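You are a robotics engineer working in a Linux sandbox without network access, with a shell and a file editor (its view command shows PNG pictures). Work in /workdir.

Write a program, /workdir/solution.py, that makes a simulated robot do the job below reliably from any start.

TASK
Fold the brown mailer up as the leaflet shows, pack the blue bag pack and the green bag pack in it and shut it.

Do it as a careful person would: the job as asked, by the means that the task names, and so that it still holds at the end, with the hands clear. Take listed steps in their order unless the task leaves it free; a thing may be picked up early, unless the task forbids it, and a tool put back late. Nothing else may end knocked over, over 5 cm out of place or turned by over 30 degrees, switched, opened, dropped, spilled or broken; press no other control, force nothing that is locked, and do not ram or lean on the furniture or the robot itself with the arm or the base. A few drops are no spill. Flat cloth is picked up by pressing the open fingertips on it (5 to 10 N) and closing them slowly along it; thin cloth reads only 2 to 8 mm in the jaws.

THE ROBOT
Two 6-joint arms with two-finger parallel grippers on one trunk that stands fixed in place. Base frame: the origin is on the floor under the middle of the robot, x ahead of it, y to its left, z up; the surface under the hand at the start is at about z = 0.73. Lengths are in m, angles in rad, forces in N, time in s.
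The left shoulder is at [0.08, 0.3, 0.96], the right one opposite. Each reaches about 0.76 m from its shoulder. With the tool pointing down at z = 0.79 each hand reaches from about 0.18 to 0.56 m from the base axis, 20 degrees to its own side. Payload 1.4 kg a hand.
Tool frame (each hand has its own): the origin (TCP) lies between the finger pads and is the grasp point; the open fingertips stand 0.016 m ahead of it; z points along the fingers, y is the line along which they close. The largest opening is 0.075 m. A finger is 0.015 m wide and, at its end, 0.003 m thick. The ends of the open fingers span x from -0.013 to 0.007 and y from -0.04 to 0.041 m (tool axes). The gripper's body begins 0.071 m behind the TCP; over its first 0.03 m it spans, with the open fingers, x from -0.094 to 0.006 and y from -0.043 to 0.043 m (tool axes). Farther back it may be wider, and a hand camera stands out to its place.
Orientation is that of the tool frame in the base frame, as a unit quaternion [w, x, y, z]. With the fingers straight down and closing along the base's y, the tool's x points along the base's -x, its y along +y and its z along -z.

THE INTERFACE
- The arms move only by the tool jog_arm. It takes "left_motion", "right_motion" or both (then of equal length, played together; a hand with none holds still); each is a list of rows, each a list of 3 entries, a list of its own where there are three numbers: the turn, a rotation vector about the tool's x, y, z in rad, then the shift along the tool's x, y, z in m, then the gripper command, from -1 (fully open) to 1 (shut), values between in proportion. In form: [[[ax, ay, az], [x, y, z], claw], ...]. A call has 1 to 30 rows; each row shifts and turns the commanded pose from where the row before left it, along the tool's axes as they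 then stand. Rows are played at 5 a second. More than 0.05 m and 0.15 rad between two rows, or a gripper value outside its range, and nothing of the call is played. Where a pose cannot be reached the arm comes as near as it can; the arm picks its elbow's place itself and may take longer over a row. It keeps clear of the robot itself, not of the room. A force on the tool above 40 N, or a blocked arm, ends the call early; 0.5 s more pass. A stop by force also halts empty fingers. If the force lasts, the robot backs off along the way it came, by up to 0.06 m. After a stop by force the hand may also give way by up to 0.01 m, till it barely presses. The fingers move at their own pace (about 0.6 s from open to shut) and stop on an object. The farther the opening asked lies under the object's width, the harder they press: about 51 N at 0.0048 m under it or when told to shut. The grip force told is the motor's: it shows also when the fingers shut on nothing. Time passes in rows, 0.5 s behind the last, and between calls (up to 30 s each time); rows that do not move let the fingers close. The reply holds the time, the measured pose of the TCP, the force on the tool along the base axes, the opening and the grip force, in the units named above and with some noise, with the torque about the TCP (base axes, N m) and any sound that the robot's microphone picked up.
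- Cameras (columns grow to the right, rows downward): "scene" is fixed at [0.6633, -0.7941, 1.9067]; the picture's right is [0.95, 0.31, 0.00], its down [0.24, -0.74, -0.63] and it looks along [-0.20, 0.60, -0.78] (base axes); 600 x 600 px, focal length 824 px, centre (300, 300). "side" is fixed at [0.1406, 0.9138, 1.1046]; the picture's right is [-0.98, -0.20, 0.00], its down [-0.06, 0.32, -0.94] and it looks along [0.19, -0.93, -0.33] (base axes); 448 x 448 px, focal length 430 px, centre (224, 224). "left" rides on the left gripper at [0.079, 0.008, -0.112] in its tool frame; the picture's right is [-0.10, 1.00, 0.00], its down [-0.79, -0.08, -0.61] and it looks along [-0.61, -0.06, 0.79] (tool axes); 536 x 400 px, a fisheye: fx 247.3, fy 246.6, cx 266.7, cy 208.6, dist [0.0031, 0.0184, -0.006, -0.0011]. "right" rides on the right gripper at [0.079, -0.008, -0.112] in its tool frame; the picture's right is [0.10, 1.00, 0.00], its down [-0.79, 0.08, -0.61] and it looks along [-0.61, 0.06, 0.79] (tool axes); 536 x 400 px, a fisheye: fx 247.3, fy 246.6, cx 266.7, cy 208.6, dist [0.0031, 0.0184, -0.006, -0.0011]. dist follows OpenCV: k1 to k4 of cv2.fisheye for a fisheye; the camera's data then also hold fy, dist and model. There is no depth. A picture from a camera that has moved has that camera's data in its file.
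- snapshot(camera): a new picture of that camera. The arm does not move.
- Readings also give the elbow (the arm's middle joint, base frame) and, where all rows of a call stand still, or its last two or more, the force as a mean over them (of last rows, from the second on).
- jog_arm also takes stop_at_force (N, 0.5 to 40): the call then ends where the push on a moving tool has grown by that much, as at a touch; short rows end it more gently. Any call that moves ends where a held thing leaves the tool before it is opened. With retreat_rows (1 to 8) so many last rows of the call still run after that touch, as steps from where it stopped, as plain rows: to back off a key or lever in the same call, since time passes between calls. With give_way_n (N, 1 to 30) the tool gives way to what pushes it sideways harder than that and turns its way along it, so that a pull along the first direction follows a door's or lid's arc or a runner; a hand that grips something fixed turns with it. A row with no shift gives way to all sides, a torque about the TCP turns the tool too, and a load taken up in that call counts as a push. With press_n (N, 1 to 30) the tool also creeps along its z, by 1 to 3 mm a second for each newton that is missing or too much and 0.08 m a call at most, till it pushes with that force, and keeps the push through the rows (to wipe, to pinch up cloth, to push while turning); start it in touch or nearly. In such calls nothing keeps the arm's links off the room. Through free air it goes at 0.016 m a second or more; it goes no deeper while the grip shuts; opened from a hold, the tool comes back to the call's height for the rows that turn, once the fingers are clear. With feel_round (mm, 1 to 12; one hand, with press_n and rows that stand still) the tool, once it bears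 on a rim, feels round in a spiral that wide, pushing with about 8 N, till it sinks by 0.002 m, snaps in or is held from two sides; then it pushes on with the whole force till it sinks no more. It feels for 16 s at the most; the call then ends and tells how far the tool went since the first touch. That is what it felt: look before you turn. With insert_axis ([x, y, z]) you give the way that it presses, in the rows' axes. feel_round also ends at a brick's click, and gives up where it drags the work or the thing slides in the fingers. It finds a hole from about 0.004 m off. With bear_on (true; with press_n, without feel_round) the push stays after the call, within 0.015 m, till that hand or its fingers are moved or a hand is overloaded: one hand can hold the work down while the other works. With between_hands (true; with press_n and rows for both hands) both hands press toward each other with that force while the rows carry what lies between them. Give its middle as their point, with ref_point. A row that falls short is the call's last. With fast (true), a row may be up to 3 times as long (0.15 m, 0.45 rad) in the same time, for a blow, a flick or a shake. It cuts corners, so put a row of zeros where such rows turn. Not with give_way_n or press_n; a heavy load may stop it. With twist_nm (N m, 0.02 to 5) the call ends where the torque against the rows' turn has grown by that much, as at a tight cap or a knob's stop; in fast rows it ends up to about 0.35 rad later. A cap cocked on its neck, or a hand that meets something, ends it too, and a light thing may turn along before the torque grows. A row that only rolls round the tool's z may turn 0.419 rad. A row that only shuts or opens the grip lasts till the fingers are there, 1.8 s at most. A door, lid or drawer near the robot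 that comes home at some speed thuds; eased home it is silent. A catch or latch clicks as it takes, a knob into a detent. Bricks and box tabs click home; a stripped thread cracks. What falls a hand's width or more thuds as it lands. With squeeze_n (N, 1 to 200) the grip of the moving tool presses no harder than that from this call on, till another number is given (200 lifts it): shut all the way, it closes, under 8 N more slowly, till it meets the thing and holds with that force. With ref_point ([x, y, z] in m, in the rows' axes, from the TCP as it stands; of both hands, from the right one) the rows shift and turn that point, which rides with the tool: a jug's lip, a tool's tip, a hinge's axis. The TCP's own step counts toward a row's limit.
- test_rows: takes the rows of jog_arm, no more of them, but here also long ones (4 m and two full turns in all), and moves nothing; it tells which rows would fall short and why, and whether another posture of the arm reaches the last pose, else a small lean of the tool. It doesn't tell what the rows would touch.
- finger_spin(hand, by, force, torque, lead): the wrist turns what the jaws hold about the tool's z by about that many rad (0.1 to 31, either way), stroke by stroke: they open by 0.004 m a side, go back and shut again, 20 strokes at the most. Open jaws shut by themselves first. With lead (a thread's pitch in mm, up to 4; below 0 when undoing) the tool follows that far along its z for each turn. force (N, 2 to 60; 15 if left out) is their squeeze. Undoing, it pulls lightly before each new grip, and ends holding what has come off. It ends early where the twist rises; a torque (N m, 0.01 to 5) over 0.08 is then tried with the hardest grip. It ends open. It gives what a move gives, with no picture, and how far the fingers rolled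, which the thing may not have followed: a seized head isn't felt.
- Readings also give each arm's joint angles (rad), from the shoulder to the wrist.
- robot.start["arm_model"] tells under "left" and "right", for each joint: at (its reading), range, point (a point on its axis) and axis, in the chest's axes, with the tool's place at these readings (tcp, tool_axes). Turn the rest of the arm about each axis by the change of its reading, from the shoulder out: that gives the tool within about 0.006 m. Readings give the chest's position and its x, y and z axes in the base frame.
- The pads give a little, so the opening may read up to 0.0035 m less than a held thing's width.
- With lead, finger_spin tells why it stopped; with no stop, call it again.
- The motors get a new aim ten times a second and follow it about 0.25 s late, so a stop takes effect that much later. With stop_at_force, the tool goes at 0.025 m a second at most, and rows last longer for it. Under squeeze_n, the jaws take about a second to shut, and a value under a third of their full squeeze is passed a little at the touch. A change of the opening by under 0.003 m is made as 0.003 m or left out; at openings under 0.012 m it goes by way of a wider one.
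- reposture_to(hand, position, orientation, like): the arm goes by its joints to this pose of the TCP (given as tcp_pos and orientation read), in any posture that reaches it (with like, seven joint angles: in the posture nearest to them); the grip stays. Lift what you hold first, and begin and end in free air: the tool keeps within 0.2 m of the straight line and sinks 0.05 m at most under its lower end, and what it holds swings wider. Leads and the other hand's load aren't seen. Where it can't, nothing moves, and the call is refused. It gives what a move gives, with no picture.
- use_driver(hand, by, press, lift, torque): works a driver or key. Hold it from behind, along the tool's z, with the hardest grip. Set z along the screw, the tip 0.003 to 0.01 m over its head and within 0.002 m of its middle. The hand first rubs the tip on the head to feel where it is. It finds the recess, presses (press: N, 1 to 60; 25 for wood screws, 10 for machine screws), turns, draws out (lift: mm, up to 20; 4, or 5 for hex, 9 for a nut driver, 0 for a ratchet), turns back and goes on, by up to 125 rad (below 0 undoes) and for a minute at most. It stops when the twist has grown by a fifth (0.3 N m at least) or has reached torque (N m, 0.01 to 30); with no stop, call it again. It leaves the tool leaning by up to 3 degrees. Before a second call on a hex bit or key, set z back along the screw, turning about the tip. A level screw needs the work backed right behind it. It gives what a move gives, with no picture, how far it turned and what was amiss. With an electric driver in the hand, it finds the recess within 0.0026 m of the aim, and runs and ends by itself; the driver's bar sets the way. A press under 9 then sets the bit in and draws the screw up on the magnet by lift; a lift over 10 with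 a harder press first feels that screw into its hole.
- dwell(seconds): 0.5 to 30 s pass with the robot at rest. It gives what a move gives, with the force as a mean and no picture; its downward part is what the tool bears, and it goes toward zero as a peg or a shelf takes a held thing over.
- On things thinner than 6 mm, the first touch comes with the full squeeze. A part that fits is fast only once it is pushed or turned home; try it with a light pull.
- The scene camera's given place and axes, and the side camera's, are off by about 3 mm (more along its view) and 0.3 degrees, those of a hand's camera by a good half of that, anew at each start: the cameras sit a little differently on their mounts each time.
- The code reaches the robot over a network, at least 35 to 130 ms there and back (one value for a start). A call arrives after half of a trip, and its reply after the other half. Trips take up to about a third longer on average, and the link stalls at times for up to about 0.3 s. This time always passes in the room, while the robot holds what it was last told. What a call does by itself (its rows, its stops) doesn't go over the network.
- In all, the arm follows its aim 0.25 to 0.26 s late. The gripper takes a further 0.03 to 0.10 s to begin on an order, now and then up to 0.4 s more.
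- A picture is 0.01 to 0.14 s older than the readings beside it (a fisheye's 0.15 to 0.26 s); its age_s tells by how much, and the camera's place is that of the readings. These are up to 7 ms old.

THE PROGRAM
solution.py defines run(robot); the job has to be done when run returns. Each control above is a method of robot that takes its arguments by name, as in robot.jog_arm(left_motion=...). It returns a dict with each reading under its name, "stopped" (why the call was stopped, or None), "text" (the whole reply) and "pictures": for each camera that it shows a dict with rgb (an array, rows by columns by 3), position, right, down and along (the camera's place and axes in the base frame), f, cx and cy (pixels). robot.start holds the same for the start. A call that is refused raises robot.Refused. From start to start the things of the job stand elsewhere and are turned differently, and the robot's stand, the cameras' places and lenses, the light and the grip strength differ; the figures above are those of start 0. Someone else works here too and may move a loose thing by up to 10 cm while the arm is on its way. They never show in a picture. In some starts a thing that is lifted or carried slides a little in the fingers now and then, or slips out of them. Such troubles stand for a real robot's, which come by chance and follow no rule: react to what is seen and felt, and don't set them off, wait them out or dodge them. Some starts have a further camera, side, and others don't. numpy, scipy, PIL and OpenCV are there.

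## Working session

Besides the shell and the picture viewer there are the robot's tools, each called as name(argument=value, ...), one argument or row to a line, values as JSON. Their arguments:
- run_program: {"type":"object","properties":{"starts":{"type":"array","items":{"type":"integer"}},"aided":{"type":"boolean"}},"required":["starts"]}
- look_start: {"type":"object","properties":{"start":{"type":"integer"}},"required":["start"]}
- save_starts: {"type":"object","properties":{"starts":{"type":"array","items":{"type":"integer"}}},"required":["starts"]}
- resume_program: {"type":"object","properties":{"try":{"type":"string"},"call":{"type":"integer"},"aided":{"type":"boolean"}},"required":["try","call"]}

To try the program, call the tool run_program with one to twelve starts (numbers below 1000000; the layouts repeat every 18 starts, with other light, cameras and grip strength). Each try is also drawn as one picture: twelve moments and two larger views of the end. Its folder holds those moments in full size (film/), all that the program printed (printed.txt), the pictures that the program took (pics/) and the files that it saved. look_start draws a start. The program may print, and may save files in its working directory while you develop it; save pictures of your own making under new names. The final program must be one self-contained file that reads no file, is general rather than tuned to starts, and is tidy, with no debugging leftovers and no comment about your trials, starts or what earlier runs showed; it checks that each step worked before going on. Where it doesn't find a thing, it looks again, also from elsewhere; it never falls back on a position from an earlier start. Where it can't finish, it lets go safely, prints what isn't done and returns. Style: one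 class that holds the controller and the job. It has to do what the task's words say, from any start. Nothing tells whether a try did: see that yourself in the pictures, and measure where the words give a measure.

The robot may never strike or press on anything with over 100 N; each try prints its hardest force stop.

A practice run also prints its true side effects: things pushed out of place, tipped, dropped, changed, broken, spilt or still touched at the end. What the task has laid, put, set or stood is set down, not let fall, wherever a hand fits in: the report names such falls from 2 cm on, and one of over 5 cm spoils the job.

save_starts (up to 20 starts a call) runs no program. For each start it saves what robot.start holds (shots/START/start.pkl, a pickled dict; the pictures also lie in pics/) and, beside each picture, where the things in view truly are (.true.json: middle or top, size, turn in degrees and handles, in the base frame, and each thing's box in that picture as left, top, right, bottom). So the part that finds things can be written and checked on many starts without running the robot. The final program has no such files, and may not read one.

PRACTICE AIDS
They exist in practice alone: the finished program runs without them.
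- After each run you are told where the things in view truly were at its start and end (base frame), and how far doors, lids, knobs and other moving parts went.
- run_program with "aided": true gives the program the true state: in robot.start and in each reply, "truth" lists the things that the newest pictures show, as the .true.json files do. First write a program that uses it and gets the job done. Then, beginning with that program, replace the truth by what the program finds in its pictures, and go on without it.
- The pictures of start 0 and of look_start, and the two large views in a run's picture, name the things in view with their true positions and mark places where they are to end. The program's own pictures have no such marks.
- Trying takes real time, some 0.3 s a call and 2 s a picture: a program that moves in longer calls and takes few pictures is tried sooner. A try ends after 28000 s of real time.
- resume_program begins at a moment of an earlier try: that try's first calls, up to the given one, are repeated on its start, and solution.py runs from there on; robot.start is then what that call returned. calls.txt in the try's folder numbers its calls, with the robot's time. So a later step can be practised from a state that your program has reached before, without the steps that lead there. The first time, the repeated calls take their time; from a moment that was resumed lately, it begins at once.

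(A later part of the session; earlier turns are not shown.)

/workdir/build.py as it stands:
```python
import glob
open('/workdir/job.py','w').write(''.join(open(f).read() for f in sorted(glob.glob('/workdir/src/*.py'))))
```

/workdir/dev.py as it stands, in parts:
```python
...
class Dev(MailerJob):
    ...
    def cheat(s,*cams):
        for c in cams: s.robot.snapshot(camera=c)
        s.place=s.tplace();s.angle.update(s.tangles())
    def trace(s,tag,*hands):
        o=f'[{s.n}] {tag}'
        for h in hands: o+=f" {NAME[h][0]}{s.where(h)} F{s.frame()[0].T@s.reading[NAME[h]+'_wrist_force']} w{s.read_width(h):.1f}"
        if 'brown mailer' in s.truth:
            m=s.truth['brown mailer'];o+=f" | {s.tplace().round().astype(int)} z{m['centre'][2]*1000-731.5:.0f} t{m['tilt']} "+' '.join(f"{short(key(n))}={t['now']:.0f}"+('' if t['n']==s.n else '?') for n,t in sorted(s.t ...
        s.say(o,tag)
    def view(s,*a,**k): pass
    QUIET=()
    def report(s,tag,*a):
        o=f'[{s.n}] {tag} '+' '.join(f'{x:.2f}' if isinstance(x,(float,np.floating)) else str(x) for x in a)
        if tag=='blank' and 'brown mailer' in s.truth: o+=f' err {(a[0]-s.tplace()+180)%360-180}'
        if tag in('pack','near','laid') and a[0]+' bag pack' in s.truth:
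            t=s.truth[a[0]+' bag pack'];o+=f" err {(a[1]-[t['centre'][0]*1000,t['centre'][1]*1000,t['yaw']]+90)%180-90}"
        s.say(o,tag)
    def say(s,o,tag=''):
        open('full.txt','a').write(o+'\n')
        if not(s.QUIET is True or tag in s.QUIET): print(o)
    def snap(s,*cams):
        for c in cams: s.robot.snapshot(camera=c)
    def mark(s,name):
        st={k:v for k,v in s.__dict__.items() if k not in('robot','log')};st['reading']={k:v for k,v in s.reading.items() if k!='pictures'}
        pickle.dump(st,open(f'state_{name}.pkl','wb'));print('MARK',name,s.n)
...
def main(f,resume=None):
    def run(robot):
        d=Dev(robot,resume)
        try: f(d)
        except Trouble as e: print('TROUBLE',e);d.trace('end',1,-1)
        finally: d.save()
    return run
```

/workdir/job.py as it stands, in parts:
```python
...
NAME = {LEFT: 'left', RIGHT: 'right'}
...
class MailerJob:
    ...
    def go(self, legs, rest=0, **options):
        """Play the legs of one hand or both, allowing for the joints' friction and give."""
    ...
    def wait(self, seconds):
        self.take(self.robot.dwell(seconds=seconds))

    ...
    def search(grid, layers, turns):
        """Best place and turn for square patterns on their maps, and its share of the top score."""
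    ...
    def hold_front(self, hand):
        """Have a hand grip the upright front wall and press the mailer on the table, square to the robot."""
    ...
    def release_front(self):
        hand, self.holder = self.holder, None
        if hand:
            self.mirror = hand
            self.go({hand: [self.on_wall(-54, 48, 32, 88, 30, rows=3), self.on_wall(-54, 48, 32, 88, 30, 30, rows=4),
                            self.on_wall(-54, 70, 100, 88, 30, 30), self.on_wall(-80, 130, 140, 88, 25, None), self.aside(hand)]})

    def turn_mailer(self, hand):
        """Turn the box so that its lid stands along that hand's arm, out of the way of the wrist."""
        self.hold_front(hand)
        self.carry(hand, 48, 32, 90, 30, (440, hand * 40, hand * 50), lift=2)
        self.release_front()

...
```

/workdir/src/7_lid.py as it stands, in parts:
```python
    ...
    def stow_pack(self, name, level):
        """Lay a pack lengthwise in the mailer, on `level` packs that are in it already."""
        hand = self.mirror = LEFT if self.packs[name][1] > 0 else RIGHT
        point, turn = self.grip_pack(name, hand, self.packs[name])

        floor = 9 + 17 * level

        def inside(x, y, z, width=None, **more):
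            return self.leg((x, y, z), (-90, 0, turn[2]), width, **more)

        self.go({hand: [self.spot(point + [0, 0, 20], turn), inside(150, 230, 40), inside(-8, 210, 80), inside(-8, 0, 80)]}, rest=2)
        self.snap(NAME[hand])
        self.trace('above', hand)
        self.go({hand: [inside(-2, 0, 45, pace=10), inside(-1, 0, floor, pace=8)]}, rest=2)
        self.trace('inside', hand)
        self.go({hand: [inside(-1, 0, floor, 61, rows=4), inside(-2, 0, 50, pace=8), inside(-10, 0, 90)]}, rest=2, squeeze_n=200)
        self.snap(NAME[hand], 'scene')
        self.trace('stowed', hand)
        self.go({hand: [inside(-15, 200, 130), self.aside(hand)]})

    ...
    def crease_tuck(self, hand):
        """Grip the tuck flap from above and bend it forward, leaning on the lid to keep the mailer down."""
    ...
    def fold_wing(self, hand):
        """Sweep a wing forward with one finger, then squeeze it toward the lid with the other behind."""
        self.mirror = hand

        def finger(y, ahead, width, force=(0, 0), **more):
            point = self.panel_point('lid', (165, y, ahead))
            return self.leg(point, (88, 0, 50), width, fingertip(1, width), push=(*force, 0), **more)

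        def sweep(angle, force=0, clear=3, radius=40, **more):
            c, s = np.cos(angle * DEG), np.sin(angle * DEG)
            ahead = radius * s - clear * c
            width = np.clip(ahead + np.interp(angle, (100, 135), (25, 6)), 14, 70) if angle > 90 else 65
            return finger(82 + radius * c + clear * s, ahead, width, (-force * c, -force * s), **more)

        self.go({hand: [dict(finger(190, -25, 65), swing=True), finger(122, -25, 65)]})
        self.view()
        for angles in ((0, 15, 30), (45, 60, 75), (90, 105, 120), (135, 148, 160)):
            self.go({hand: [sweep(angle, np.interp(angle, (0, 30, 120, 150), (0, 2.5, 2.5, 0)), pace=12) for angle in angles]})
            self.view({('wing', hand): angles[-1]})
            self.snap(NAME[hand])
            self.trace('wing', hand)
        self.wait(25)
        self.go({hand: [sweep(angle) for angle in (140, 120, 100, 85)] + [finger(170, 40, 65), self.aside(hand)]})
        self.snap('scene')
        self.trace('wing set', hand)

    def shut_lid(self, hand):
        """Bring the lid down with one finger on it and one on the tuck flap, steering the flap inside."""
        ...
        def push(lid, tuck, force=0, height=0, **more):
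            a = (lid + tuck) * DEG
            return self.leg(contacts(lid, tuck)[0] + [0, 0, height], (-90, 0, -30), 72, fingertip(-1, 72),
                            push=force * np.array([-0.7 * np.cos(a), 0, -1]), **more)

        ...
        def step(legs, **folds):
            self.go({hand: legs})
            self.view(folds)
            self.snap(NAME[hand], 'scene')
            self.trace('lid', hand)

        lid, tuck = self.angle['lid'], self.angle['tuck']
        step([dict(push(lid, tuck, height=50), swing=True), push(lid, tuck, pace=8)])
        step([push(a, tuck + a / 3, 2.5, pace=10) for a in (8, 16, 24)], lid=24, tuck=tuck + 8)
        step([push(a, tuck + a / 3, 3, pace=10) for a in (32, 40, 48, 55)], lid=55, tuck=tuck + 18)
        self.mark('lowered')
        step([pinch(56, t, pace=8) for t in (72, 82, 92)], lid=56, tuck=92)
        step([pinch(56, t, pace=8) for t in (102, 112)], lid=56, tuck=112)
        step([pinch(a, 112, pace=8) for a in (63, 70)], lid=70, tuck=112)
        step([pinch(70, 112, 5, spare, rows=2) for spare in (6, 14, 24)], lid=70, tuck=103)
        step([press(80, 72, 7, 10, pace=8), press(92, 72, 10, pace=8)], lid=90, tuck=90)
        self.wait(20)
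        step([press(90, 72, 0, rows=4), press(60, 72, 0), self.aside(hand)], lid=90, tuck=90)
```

View /workdir/v/a.png

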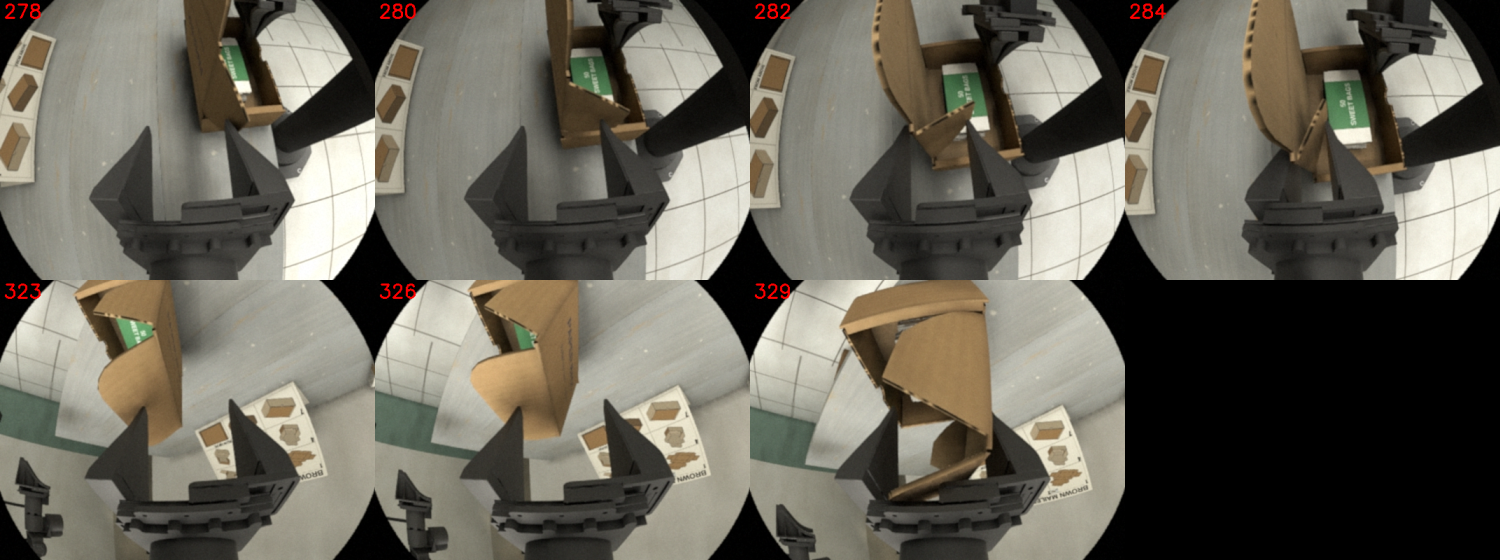

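```bash
cd /workdir; python3 - <<'E'
s=open('src/7_lid.py').read()
s=s.replace('''        self.wait(25)
        self.go({hand: [sweep(angle) for''','''        self.go({hand: finger(45, 5, 0, rows=4)}, rest=2)
        self.snap(NAME[hand])
        self.trace('flat', hand)
        for _ in range(self.holds):
            self.wait(30)
            self.trace('flat', hand)
        self.go({hand: [sweep(angle) for''')
s=s.replace('''        step([push(a, tuck + a / 3, 2.5, pace=10) for a in (8, 16, 24)], lid=24, tuck=tuck + 8)
        step([push(a, tuck + a / 3, 3, pace=10) for a in (32, 40, 48, 55)], lid=55, tuck=tuck + 18)
''','''        step([push(a, tuck + a / 2, 2.5, pace=10) for a in (8, 16, 24)], lid=24, tuck=tuck + 8)
        for a in (30, 36, 42, 48, 55):
            step([push(a, tuck + 15, 3, pace=10)], lid=a, tuck=tuck + 18)
''').replace('''            self.snap(NAME[hand], 'scene')
            self.trace('lid', hand)''','''            self.snap(NAME[hand])
            self.trace('lid', hand)''')
open('src/7_lid.py','w').write(s)
s=open('dev.py').read()
s=s.replace("if 'now' in t and abs(t['now'])>1.9)","if 'now' in t and abs(t['now'])>1.9 and not re.search(s.HIDE,n))").replace("    QUIET=()\n","    QUIET=();HIDE='xx'\n")
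open('dev.py','w').write(s)
E
cat > solution.py <<'E'
import sys,os; sys.path.insert(0,'/workdir')
from dev import *
def f(d):
    d.HIDE='ear|wall'
    for h in (1,-1):
        d.holds=2-h
        d.release_front();d.cheat('scene');d.hold_front(-h);d.cheat('scene');d.fold_wing(h)
    d.turn_mailer(1);d.cheat('scene');d.mark('wings')
    d.crease_tuck(1);d.cheat('scene');d.mark('tuck')
    d.shut_lid(1);d.snap('scene');d.trace('end')
run=main(f,('047_start16','packed'))
E
python3 dry.py | grep -v view
```

```text
  call 272 (15): lim 0.93 r 3 3; hands 80 1; slab 89 1; body 93 15; tips 31 15; far -471; card -1 rlW r 13;
  call 275 (7): lim 0.52 l 6 7; hands 80 1; slab 264 1; body 91 1; tips 71 1; far -640; card -1 llW l 3;
  call 277 (3): lim 0.32 l 6 3; hands 76 3; slab 251 1; body 92 1; tips 72 1; far -584; card 9 llW l 3;
  call 278 (3): lim 0.25 l 6 3; hands 75 1; slab 259 2; body 92 1; tips 71 3; far -588; card -1 llW l 3;
  call 279 (6): lim 0.25 l 6 4; hands 80 1; slab 258 2; body 92 1; tips 71 1; far -588; card -1 llW l 1;
  call 281 (19): lim 0.28 l 6 1; hands 75 1; slab 134 19; body 92 1; tips 72 1; far -585; card 2 llW l 1;
  call 290 (8): lim 0.54 r 6 8; hands 80 1; slab 262 1; body 90 1; tips 69 1; far -641; card -1 rlW r 4;
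  call 292 (3): lim 0.34 r 6 3; hands 77 3; slab 254 1; body 91 3; tips 71 1; far -583; card 9 rlW r 3;
  call 293 (3): lim 0.28 r 6 3; hands 76 1; slab 259 2; body 91 1; tips 71 1; far -587; card 0 rlW r 3;
  call 294 (6): lim 0.28 r 6 1; hands 80 1; slab 258 4; body 90 1; tips 71 1; far -587; card -1 l r 1;
  call 298 (19): lim 0.31 r 6 1; hands 76 1; slab 130 19; body 91 1; tips 70 5; far -585; card 2 rlW r 1;
  call 303 (29): lim 0.42 l 4 1; hands 80 1; slab 156 1; body 227 25; tips 192 1; far -475; card -1 tf l 25;
  call 304 (25): lim 0.3 l 5 25; hands 80 1; slab 32 25; body 130 25; tips 148 25; far -460; card -1 tf l 1;
  call 308 (24): lim 0.41 l 4 1; hands 80 1; slab 159 1; body 222 16; tips 192 1; far -530; card -1 tf l 23;
  call 309 (9): lim 0.83 l 4 1; hands 80 1; slab 206 9; body 222 1; tips 181 9; far -526; card -1 tf l 1;
  call 310 (2): lim 0.94 l 4 1; hands 80 1; slab 193 2; body 223 1; tips 174 2; far -491; card -1 tf l 2;
  call 311 (2): lim 0.97 l 4 1; hands 80 1; slab 181 2; body 223 1; tips 165 2; far -485; card -1 tf l 1;
  call 312 (2): lim 1.01 l 4 1; hands 80 1; slab 163 2; body 218 2; tips 156 2; far -482; card -1 tf l 1;
  call 313 (2): lim 1.05 l 4 1; hands 80 1; slab 152 2; body 208 2; tips 145 2; far -482; card 2 tf l 1;
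  call 321 (18): lim 0.4 l 4 18; hands 80 1; slab 102 1; body 121 1; tips 58 1; far -521; card -1 tf l 7;
```

resume_program(
  try="047_start16",
  call=268,
  aided=true,
)

```text
start 16: the program ran to its end; ended at 1056 s after 74 calls; force stops 0; side effects: order box lid is still touched; order box flap is still touched; picture: runs/048_start16/film.png
truly, at the start (base frame, m): brown mailer middle [0.508, -0.143, 0.731], turned 29.0 degrees; blue bag pack middle [0.609, 0.276, 0.738], turned 138.0 degrees; brown mailer inside top [0.506, -0.139, 0.733], turned 29.0 degrees; green bag pack middle [0.58, -0.358, 0.738], turned -87.0 degrees; brown mailer left inner wall middle [0.344, -0.235, 0.731], turned to -0.0 degrees (shut 90.0, open 0.0); brown mailer left front ear middle [0.449, -0.27, 0.731], turned to -0.0 degrees (shut 90.0, open 0.0); brown mailer left wall top middle [0.372, -0.219, 0.731], turned to -0.0 degrees (shut 90.0, open 0.0); brown mailer left outer wall middle [0.401, -0.203, 0.731], turned to -0.0 degrees (shut 90.0, open 0.0)
truly, at the end (base frame, m): brown mailer middle [0.444, 0.028, 0.732], turned -37.0 degrees; blue bag pack middle [0.45, 0.028, 0.741], turned 140.0 degrees; green bag pack middle [0.45, 0.024, 0.758], turned -40.0 degrees; brown mailer lid middle [0.467, 0.057, 0.841], turned to 15.6 degrees (shut 90.0, open 0.0); brown mailer left lid wing middle [0.388, 0.092, 0.835], turned to 84.0 degrees (shut 90.0, open 0.0); brown mailer tuck flap middle [0.442, 0.025, 0.895], turned to 64.0 degrees (shut 90.0, open 0.0); brown mailer left wall top middle [0.373, 0.082, 0.791], turned to 80.9 degrees (shut 90.0, open 0.0); brown mailer back wall middle [0.477, 0.07, 0.761], turned to 91.3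 degrees (shut 90.0, open 0.0); brown mailer left inner wall middle [0.376, 0.08, 0.763], turned to 98.3 degrees (shut 90.0, open 0.0); brown mailer right lid wing middle [0.516, -0.005, 0.835], turned to 103.2 degrees (shut 90.0, open 0.0); brown mailer left outer wall middle [0.37, 0.084, 0.761], turned to 89.6 degrees (shut 90.0, open 0.0); brown mailer left back ear middle [0.391, 0.106, 0.759], turned to 89.5 degrees (shut 90.0, open 0.0); brown mailer front wall middle [0.412, -0.015, 0.761], turned to 89.8 degrees (shut 90.0, open 0.0); brown mailer left front ear middle [0.354, 0.058, 0.76], turned to 89.5 degrees (shut 90.0, open 0.0); brown mailer right wall top middle [0.516, -0.027, 0.791], turned to 80.4 degrees (shut 90.0, open 0.0); brown mailer right inner wall middle [0.513, -0.025, 0.763], turned to 98.9 degrees (shut 90.0, open 0.0)
truly, parts that move: brown mailer left inner wall turns from 90 (shut) to 0 (open) degrees: -0 at the start, -0 to 112.2 on the way, 98.3 at the end; brown mailer left front ear turns from 90 (shut) to 0 (open) degrees: -0 at the start, -0 to 90.1 on the way, 89.5 at the end; brown mailer left wall top turns from 90 (shut) to 0 (open) degrees: -0 at the start, -0 to 94 on the way, 80.9 at the end; brown mailer left outer wall turns from 90 (shut) to 0 (open) degrees: -0 at the start, -0 to 90.4 on the way, 89.6 at the end; brown mailer right front ear turns from 90 (shut) to 0 (open) degrees: 89.4 at the start, 89.4 to 89.5 on the way, 89.5 at the end; brown mailer right wall top turns from 90 (shut) to 0 (open) degrees: 94.1 at the start, 68.1 to 94.1 on the way, 80.4 at the end; brown mailer right inner wall turns from 90 (shut) to 0 (open) degrees: 67.6 at the start, 67.6 to 112 on the way, 98.9 at the end; brown mailer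 right outer wall turns from 90 (shut) to 0 (open) degrees: 89.2 at the start, 89.2 to 90 on the way, 89.6 at the end
MARK wings 319
MARK tuck 327
MARK lowered 341
STOP 342 stopped in row 6 (left hand): the held thing left the tool; the commanded pose is now the measured one []
TROUBLE stopped in row 6 (left hand): the held thing left the tool; the commanded pose is now the measured one
```

```bash
cd /workdir; cat runs/048_start16/full.txt | cut -c1-170
```

```text
[272] taken r[-57.1  52.5  33.4] F[0.8 6.1 3. ] w2.4 | [437 -27 -45] z0 t0 
[278] wing l[ 70.8 118.  110.9] F[ 7.9  3.8 -2.4] w65.2 | [426   3   2] z2 t1 Lw=17
[280] wing l[ 47.3  93.7 115.5] F[ 5.2  2.1 -1.7] w65.4 | [426   3   2] z2 t1 Lw=78 lid=4
[282] wing l[ 43.3  61.6 116.7] F[ 4.2  1.6 -1.5] w49.8 | [426   3   1] z-0 t0 Lw=124
[284] wing l[ 48.2  45.6 111.6] F[-6.6  2.2  1.4] w22.8 | [427   3   1] z-0 t0 Lw=154
[286] flat l[ 51.4  45.2 111.5] F[1.8 1.1 0.3] w7.1 | [427   3   1] z0 t0 Lw=172
[287] flat l[ 51.8  44.8 112.1] F[1.3 1.8 1.2] w7.1 | [427   2   1] z-0 t0 Lw=172
[289] wing set l[-120.   400.6  191.8] F[ 3.3 -0.2  0.8] w64.7 | [427   2   1] z-0 t0 Lw=172?
[295] taken l[-53.3  51.4  34.4] F[-3.3  3.1  2.8] w2.5 | [425   2   2] z0 t0 Lw=84
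[301] wing r[ 72.9 118.4 108.2] F[ 7.9  2.4 -1.8] w65.2 | [427  -1   0] z0 t1 Lw=84 Rw=18
[303] wing r[ 50.9  93.2 115.6] F[ 5.7  2.4 -1.7] w65.4 | [427  -1   0] z0 t1 Lw=84 Rw=75
[305] wing r[ 43.2  60.9 116.2] F[ 4.8  2.2 -1.6] w50.4 | [427  -1   0] z0 t0 Lw=84? Rw=123
[307] wing r[ 51.5  44.4 112.9] F[-6.7  2.1  0.8] w23.0 | [427  -1   0] z-0 t0 Lw=84? lid=-2 Rw=156
[309] flat r[ 52.4  44.1 113.2] F[-4.3  1.8  0.2] w7.1 | [427  -1   0] z0 t0 Lw=84? Rw=172
[310] flat r[ 51.9  44.2 113.4] F[-3.5  0.7  1.5] w7.1 | [427   0   0] z-0 t0 Lw=84? Rw=172
[311] flat r[ 52.5  44.1 113.3] F[-2.6  0.5  0.9] w7.1 | [428   0   0] z-0 t0 Lw=84? Rw=172
[312] flat r[ 52.6  43.8 113.4] F[-1.7  1.2  1.3] w7.1 | [428   0   0] z-0 t0 Lw=84? Rw=172
[314] wing set r[-128.7  396.4  192.7] F[3.9 1.5 1.1] w65.1 | [428   0   0] z0 t0 Lw=84 Rw=172?
[320] tuck held l[ 61.3  36.6 194.2] F[0.4 1.5 6.5] w2.1 | [443  36  50] z0 t0 Lw=84 Rw=103
[322] tuck bent l[ 38.3  33.2 163.9] F[-0.9 -1.6  9.4] w2.1 | [447  35  48] z4 t5 Lw=84 lid=5 Rw=103 tuck=88
[326] tuck set l[191.9 344.4 193. ] F[-0.9 -0.5 -2.9] w30.1 | [452  39  49] z-0 t0 Lw=84 Rw=103? tuck=51
[329] lid l[ 65.5  13.3 183.2] F[ 1.5 -0.4  3.9] w72.5 | [452  39  49] z-0 t0 Lw=84 lid=2 Rw=103 tuck=60
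[331] lid l[ 24.3  12.8 163. ] F[ 2.1 -5.5  3.7] w72.4 | [452  39  49] z0 t0 Lw=84 lid=21 Rw=103 tuck=67
[333] lid l[ 14.5  13.  154.4] F[ 1.7 -0.7  4.7] w72.4 | [452  39  49] z-0 t0 Lw=84 lid=27 Rw=103 tuck=70
[335] lid l[  8.3  12.1 143.2] F[ 0.7 -0.5  5.1] w72.4 | [452  39  49] z-0 t0 Lw=84 lid=27 Rw=103 tuck=89
[337] lid l[ -1.6  12.9 127.5] F[ 0.4 -0.7  4.8] w72.5 | [452  39  49] z-0 t0 Lw=84 lid=27 Rw=103 tuck=98
[339] lid l[ -2.1  19.  110.7] F[ 1.  -0.1  3.9] w72.7 | [448  35  50] z-0 t0 Lw=84 lid=16 Rw=103 tuck=54
[341] lid l[-5.2 21.  99.8] F[ 0.4 -0.6  4.1] w72.7 | [445  32  51] z-0 t0 Lw=84 lid=18 Rw=103 tuck=56
[342] end l[-2.9 17.9 99. ] F[-1.   0.8  4. ] w57.1 r[-435.6 -169.6  192.6] F[0.6 0.2 0.1] w65.1 | [444  28  53] z0 t0 Lw=84 lid=16 Rw=103 tuck=64
```

```bash
cd /workdir
python3 - <<'E'
s=open('src/7_lid.py').read()
s=s.replace('''        self.go({hand: finger(45, 5, 0, rows=4)}, rest=2)
''','''        if hand > 0:
            self.go({hand: finger(45, 5, 0, rows=4)}, rest=2)
''').replace('''        for _ in range(self.holds):
            self.wait(30)''','''        for t in self.holds:
            self.wait(t)''')
open('src/7_lid.py','w').write(s)
E
sed -i 's/d.holds=2-h/d.holds=(30,15) if h>0 else (30,30,10)/' solution.py; python3 build.py
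```

```text
(no output)
```

resume_program(
  try="047_start16",
  call=268,
  aided=true,
)

```text
start 16: the program ran to its end; ended at 1086 s after 87 calls; force stops 0; side effects: none; picture: runs/049_start16/film.png
truly, at the start (base frame, m): brown mailer middle [0.508, -0.143, 0.731], turned 29.0 degrees; blue bag pack middle [0.609, 0.276, 0.738], turned 138.0 degrees; brown mailer inside top [0.506, -0.139, 0.733], turned 29.0 degrees; green bag pack middle [0.58, -0.358, 0.738], turned -87.0 degrees; brown mailer left inner wall middle [0.344, -0.235, 0.731], turned to -0.0 degrees (shut 90.0, open 0.0); brown mailer left front ear middle [0.449, -0.27, 0.731], turned to -0.0 degrees (shut 90.0, open 0.0); brown mailer left wall top middle [0.372, -0.219, 0.731], turned to -0.0 degrees (shut 90.0, open 0.0); brown mailer left outer wall middle [0.401, -0.203, 0.731], turned to -0.0 degrees (shut 90.0, open 0.0)
truly, at the end (base frame, m): brown mailer middle [0.418, 0.134, 0.731], turned -59.0 degrees; blue bag pack middle [0.445, 0.137, 0.741], turned 121.0 degrees; brown mailer inside top [0.422, 0.136, 0.733], turned -59.0 degrees; green bag pack middle [0.445, 0.135, 0.758], turned -59.0 degrees; brown mailer left lid wing middle [0.393, 0.217, 0.837], turned to 83.8 degrees (shut 90.0, open 0.0); brown mailer left wall top middle [0.372, 0.211, 0.791], turned to 81.4 degrees (shut 90.0, open 0.0); brown mailer left outer wall middle [0.37, 0.214, 0.761], turned to 89.6 degrees (shut 90.0, open 0.0); brown mailer left inner wall middle [0.374, 0.208, 0.763], turned to 97.9 degrees (shut 90.0, open 0.0); brown mailer tuck flap middle [0.425, 0.137, 0.905], turned to 48.3 degrees (shut 90.0, open 0.0); brown mailer lid middle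 [0.454, 0.155, 0.842], turned to 13.1 degrees (shut 90.0, open 0.0); brown mailer back wall middle [0.465, 0.161, 0.761], turned to 90.0 degrees (shut 90.0, open 0.0); brown mailer front wall middle [0.372, 0.106, 0.761], turned to 89.8 degrees (shut 90.0, open 0.0); brown mailer right lid wing middle [0.479, 0.072, 0.837], turned to 84.0 degrees (shut 90.0, open 0.0); brown mailer right wall top middle [0.464, 0.056, 0.791], turned to 84.6 degrees (shut 90.0, open 0.0); brown mailer right inner wall middle [0.462, 0.059, 0.762], turned to 94.6 degrees (shut 90.0, open 0.0); brown mailer right outer wall middle [0.466, 0.053, 0.761], turned to 89.5 degrees (shut 90.0, open 0.0)
truly, parts that move: brown mailer left inner wall turns from 90 (shut) to 0 (open) degrees: -0 at the start, -0 to 98.3 on the way, 97.9 at the end; brown mailer left front ear turns from 90 (shut) to 0 (open) degrees: -0 at the start, -0 to -0 on the way, -0 at the end; brown mailer left wall top turns from 90 (shut) to 0 (open) degrees: -0 at the start, -0 to 81.4 on the way, 81.4 at the end; brown mailer left outer wall turns from 90 (shut) to 0 (open) degrees: -0 at the start, -0 to 89.6 on the way, 89.6 at the end; brown mailer right lid wing turns from 90 (shut) to 0 (open) degrees: -0.8 at the start, -0.8 to 160 on the way, 84 at the end; brown mailer right wall top turns from 90 (shut) to 0 (open) degrees: 80.3 at the start, 80.3 to 84.9 on the way, 84.6 at the end; brown mailer right outer wall turns from 90 (shut) to 0 (open) degrees: 89.6 at the start, 89.5 to 89.6 on the way, 89.5 at the end; brown mailer right inner wall turns from 90 (shut) to 0 (open) degrees: 98.9 at the start, 94.6 to 98.9 on the way, 94.6 at the end
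MARK wings 319
MARK tuck 327
MARK lowered 341
```

```bash
cd /workdir; cat runs/049_start16/full.txt | cut -c1-170 | grep -v "wing [lr]"
```

```text
[272] taken r[-57.2  51.6  33.9] F[0.5 7.2 3.7] w2.5 | [438 -26 -45] z0 t0 
[286] flat l[ 51.8  45.  112. ] F[1.3 1.5 1.3] w7.1 | [427   4   1] z-0 t0 Lw=172
[287] flat l[ 52.   45.  111.8] F[0.3 1.6 1.8] w7.1 | [427   4   1] z-0 t0 Lw=172
[288] flat l[ 51.4  45.1 111.3] F[0.5 1.6 2.1] w7.1 | [427   3   1] z-0 t0 Lw=172
[290] wing set l[-120.3  399.6  192.3] F[3.3 0.2 1.3] w64.7 | [427   3   1] z-0 t0 Lw=84
[296] taken l[-53.5  51.4  33. ] F[-2.   1.9  1.8] w2.4 | [426   3   1] z0 t0 Lw=84
[309] flat r[ 53.5  45.4 113.7] F[-6.4  1.6  1.7] w23.0 | [427  -1   0] z-0 t0 Lw=84? lid=-2 Rw=158
[310] flat r[ 54.5  43.8 113.4] F[-5.3  2.   0.8] w23.0 | [428  -1   0] z-0 t0 Lw=84? lid=-2 Rw=159
[311] flat r[ 54.3  42.7 112.3] F[-2.8  1.3  1.1] w23.0 | [428  -1   0] z-0 t0 Lw=84? lid=-2 Rw=160
[312] flat r[ 55.   42.5 112.9] F[-2.8  1.2  2.1] w23.0 | [428  -1   0] z-0 t0 Lw=84? lid=-2 Rw=160
[314] wing set r[-131.6  397.6  193.4] F[3.9 0.  1.1] w65.0 | [428  -1   0] z0 t0 Lw=84 Rw=160?
[320] tuck held l[ 62.2  39.8 192.4] F[0.1 3.8 4.1] w2.1 | [441  38  50] z0 t0 Lw=84 Rw=78
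[322] tuck bent l[ 38.   32.9 164.4] F[-1.1 -2.6  8.1] w2.1 | [449  39  48] z2 t3 Lw=84 lid=5 Rw=78 tuck=85
[326] tuck set l[194.  342.8 192.6] F[-1.3 -0.6 -2.7] w30.1 | [454  41  49] z-0 t0 Lw=84 Rw=78? tuck=50
[329] lid l[ 63.8  10.5 188.2] F[0.3 0.1 2.3] w72.2 | [454  41  49] z-0 t0 Lw=84 lid=2 Rw=78 tuck=54
[331] lid l[ 24.6  11.1 166. ] F[ 2.7 -6.   2.3] w72.2 | [454  42  49] z0 t0 Lw=84 lid=20 Rw=78 tuck=66
[333] lid l[ 14.8  10.9 157.1] F[ 0.5 -0.5  4.6] w72.2 | [454  42  49] z-0 t0 Lw=84 lid=26 Rw=82 tuck=70
[335] lid l[ 10.7  10.8 145.1] F[1.4 0.  7.6] w72.2 | [454  42  49] z-0 t0 Lw=84 lid=27 Rw=82 tuck=88
[337] lid l[ -1.8  11.4 131.1] F[ 0.4 -0.9  5.3] w72.2 | [454  41  49] z-0 t0 Lw=84 lid=26 Rw=82 tuck=95
[339] lid l[ -0.9  19.2 111.5] F[1.3 0.5 3.9] w72.4 | [450  38  50] z-0 t0 Lw=84 lid=16 Rw=82 tuck=52
[341] lid l[ -4.8  20.2 100.6] F[ 1.  -0.1  5.2] w72.4 | [447  35  51] z-0 t0 Lw=84 lid=18 Rw=82 tuck=55
[343] lid l[-3.4 19.5 98.6] F[ 2.9 -0.3  9.5] w57.1 | [443  30  51] z0 t0 Lw=84 lid=15 Rw=82 tuck=64
[345] lid l[ -0.2  19.2 101.5] F[ 1.   0.1 12.3] w49.4 | [444  30  52] z0 t1 Lw=84 lid=16 Rw=82 tuck=65
[347] lid l[-7.3 17.6 89.6] F[-0.5  0.3 14.8] w49.6 | [442  29  51] z0 t0 Lw=85 lid=28 Rw=83 tuck=74
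[349] lid l[-14.6  12.3  78.4] F[4.4 5.5 9.7] w71.1 | [444  29  50] z-0 t0 Lw=85 lid=28 Rw=84 tuck=87
[351] lid l[-8.7 10.8 84.3] F[-2.2  8.  26.2] w70.8 | [444  28  49] z6 t6 Lw=85 lid=28 Rw=84 tuck=77
[354] lid l[178.4 351.8 193. ] F[ 2.2 -1.4  1.6] w70.6 | [418 134  31] z-0 t0 Lw=84 lid=13 Rw=84 tuck=48
[355] end | [418 134  31] z-0 t0 Lw=84 lid=13 Rw=84 tuck=48
```

```bash
cd /workdir && ls && wc -l src/*.py
```

```text
__pycache__
blank.py
build.py
ctl.py
dev.py
dry.py
ex.py
feas.py
fik.py
job.py
kin.py
lg.py
model.py
mont.py
off.py
old
pics
runs
s1.py
s2.py
s3.py
s4.py
sets.pkl
sets2.pkl
shots
show.py
solution.py
src
start0
t1.py
t2.py
v
vis.py
  180 src/0_head.py
  239 src/1_arm.py
  167 src/2_sight.py
  200 src/3_survey.py
  142 src/5_walls.py
  121 src/6_sides.py
  125 src/7_lid.py
    3 src/9_tail.py
 1177 total
```

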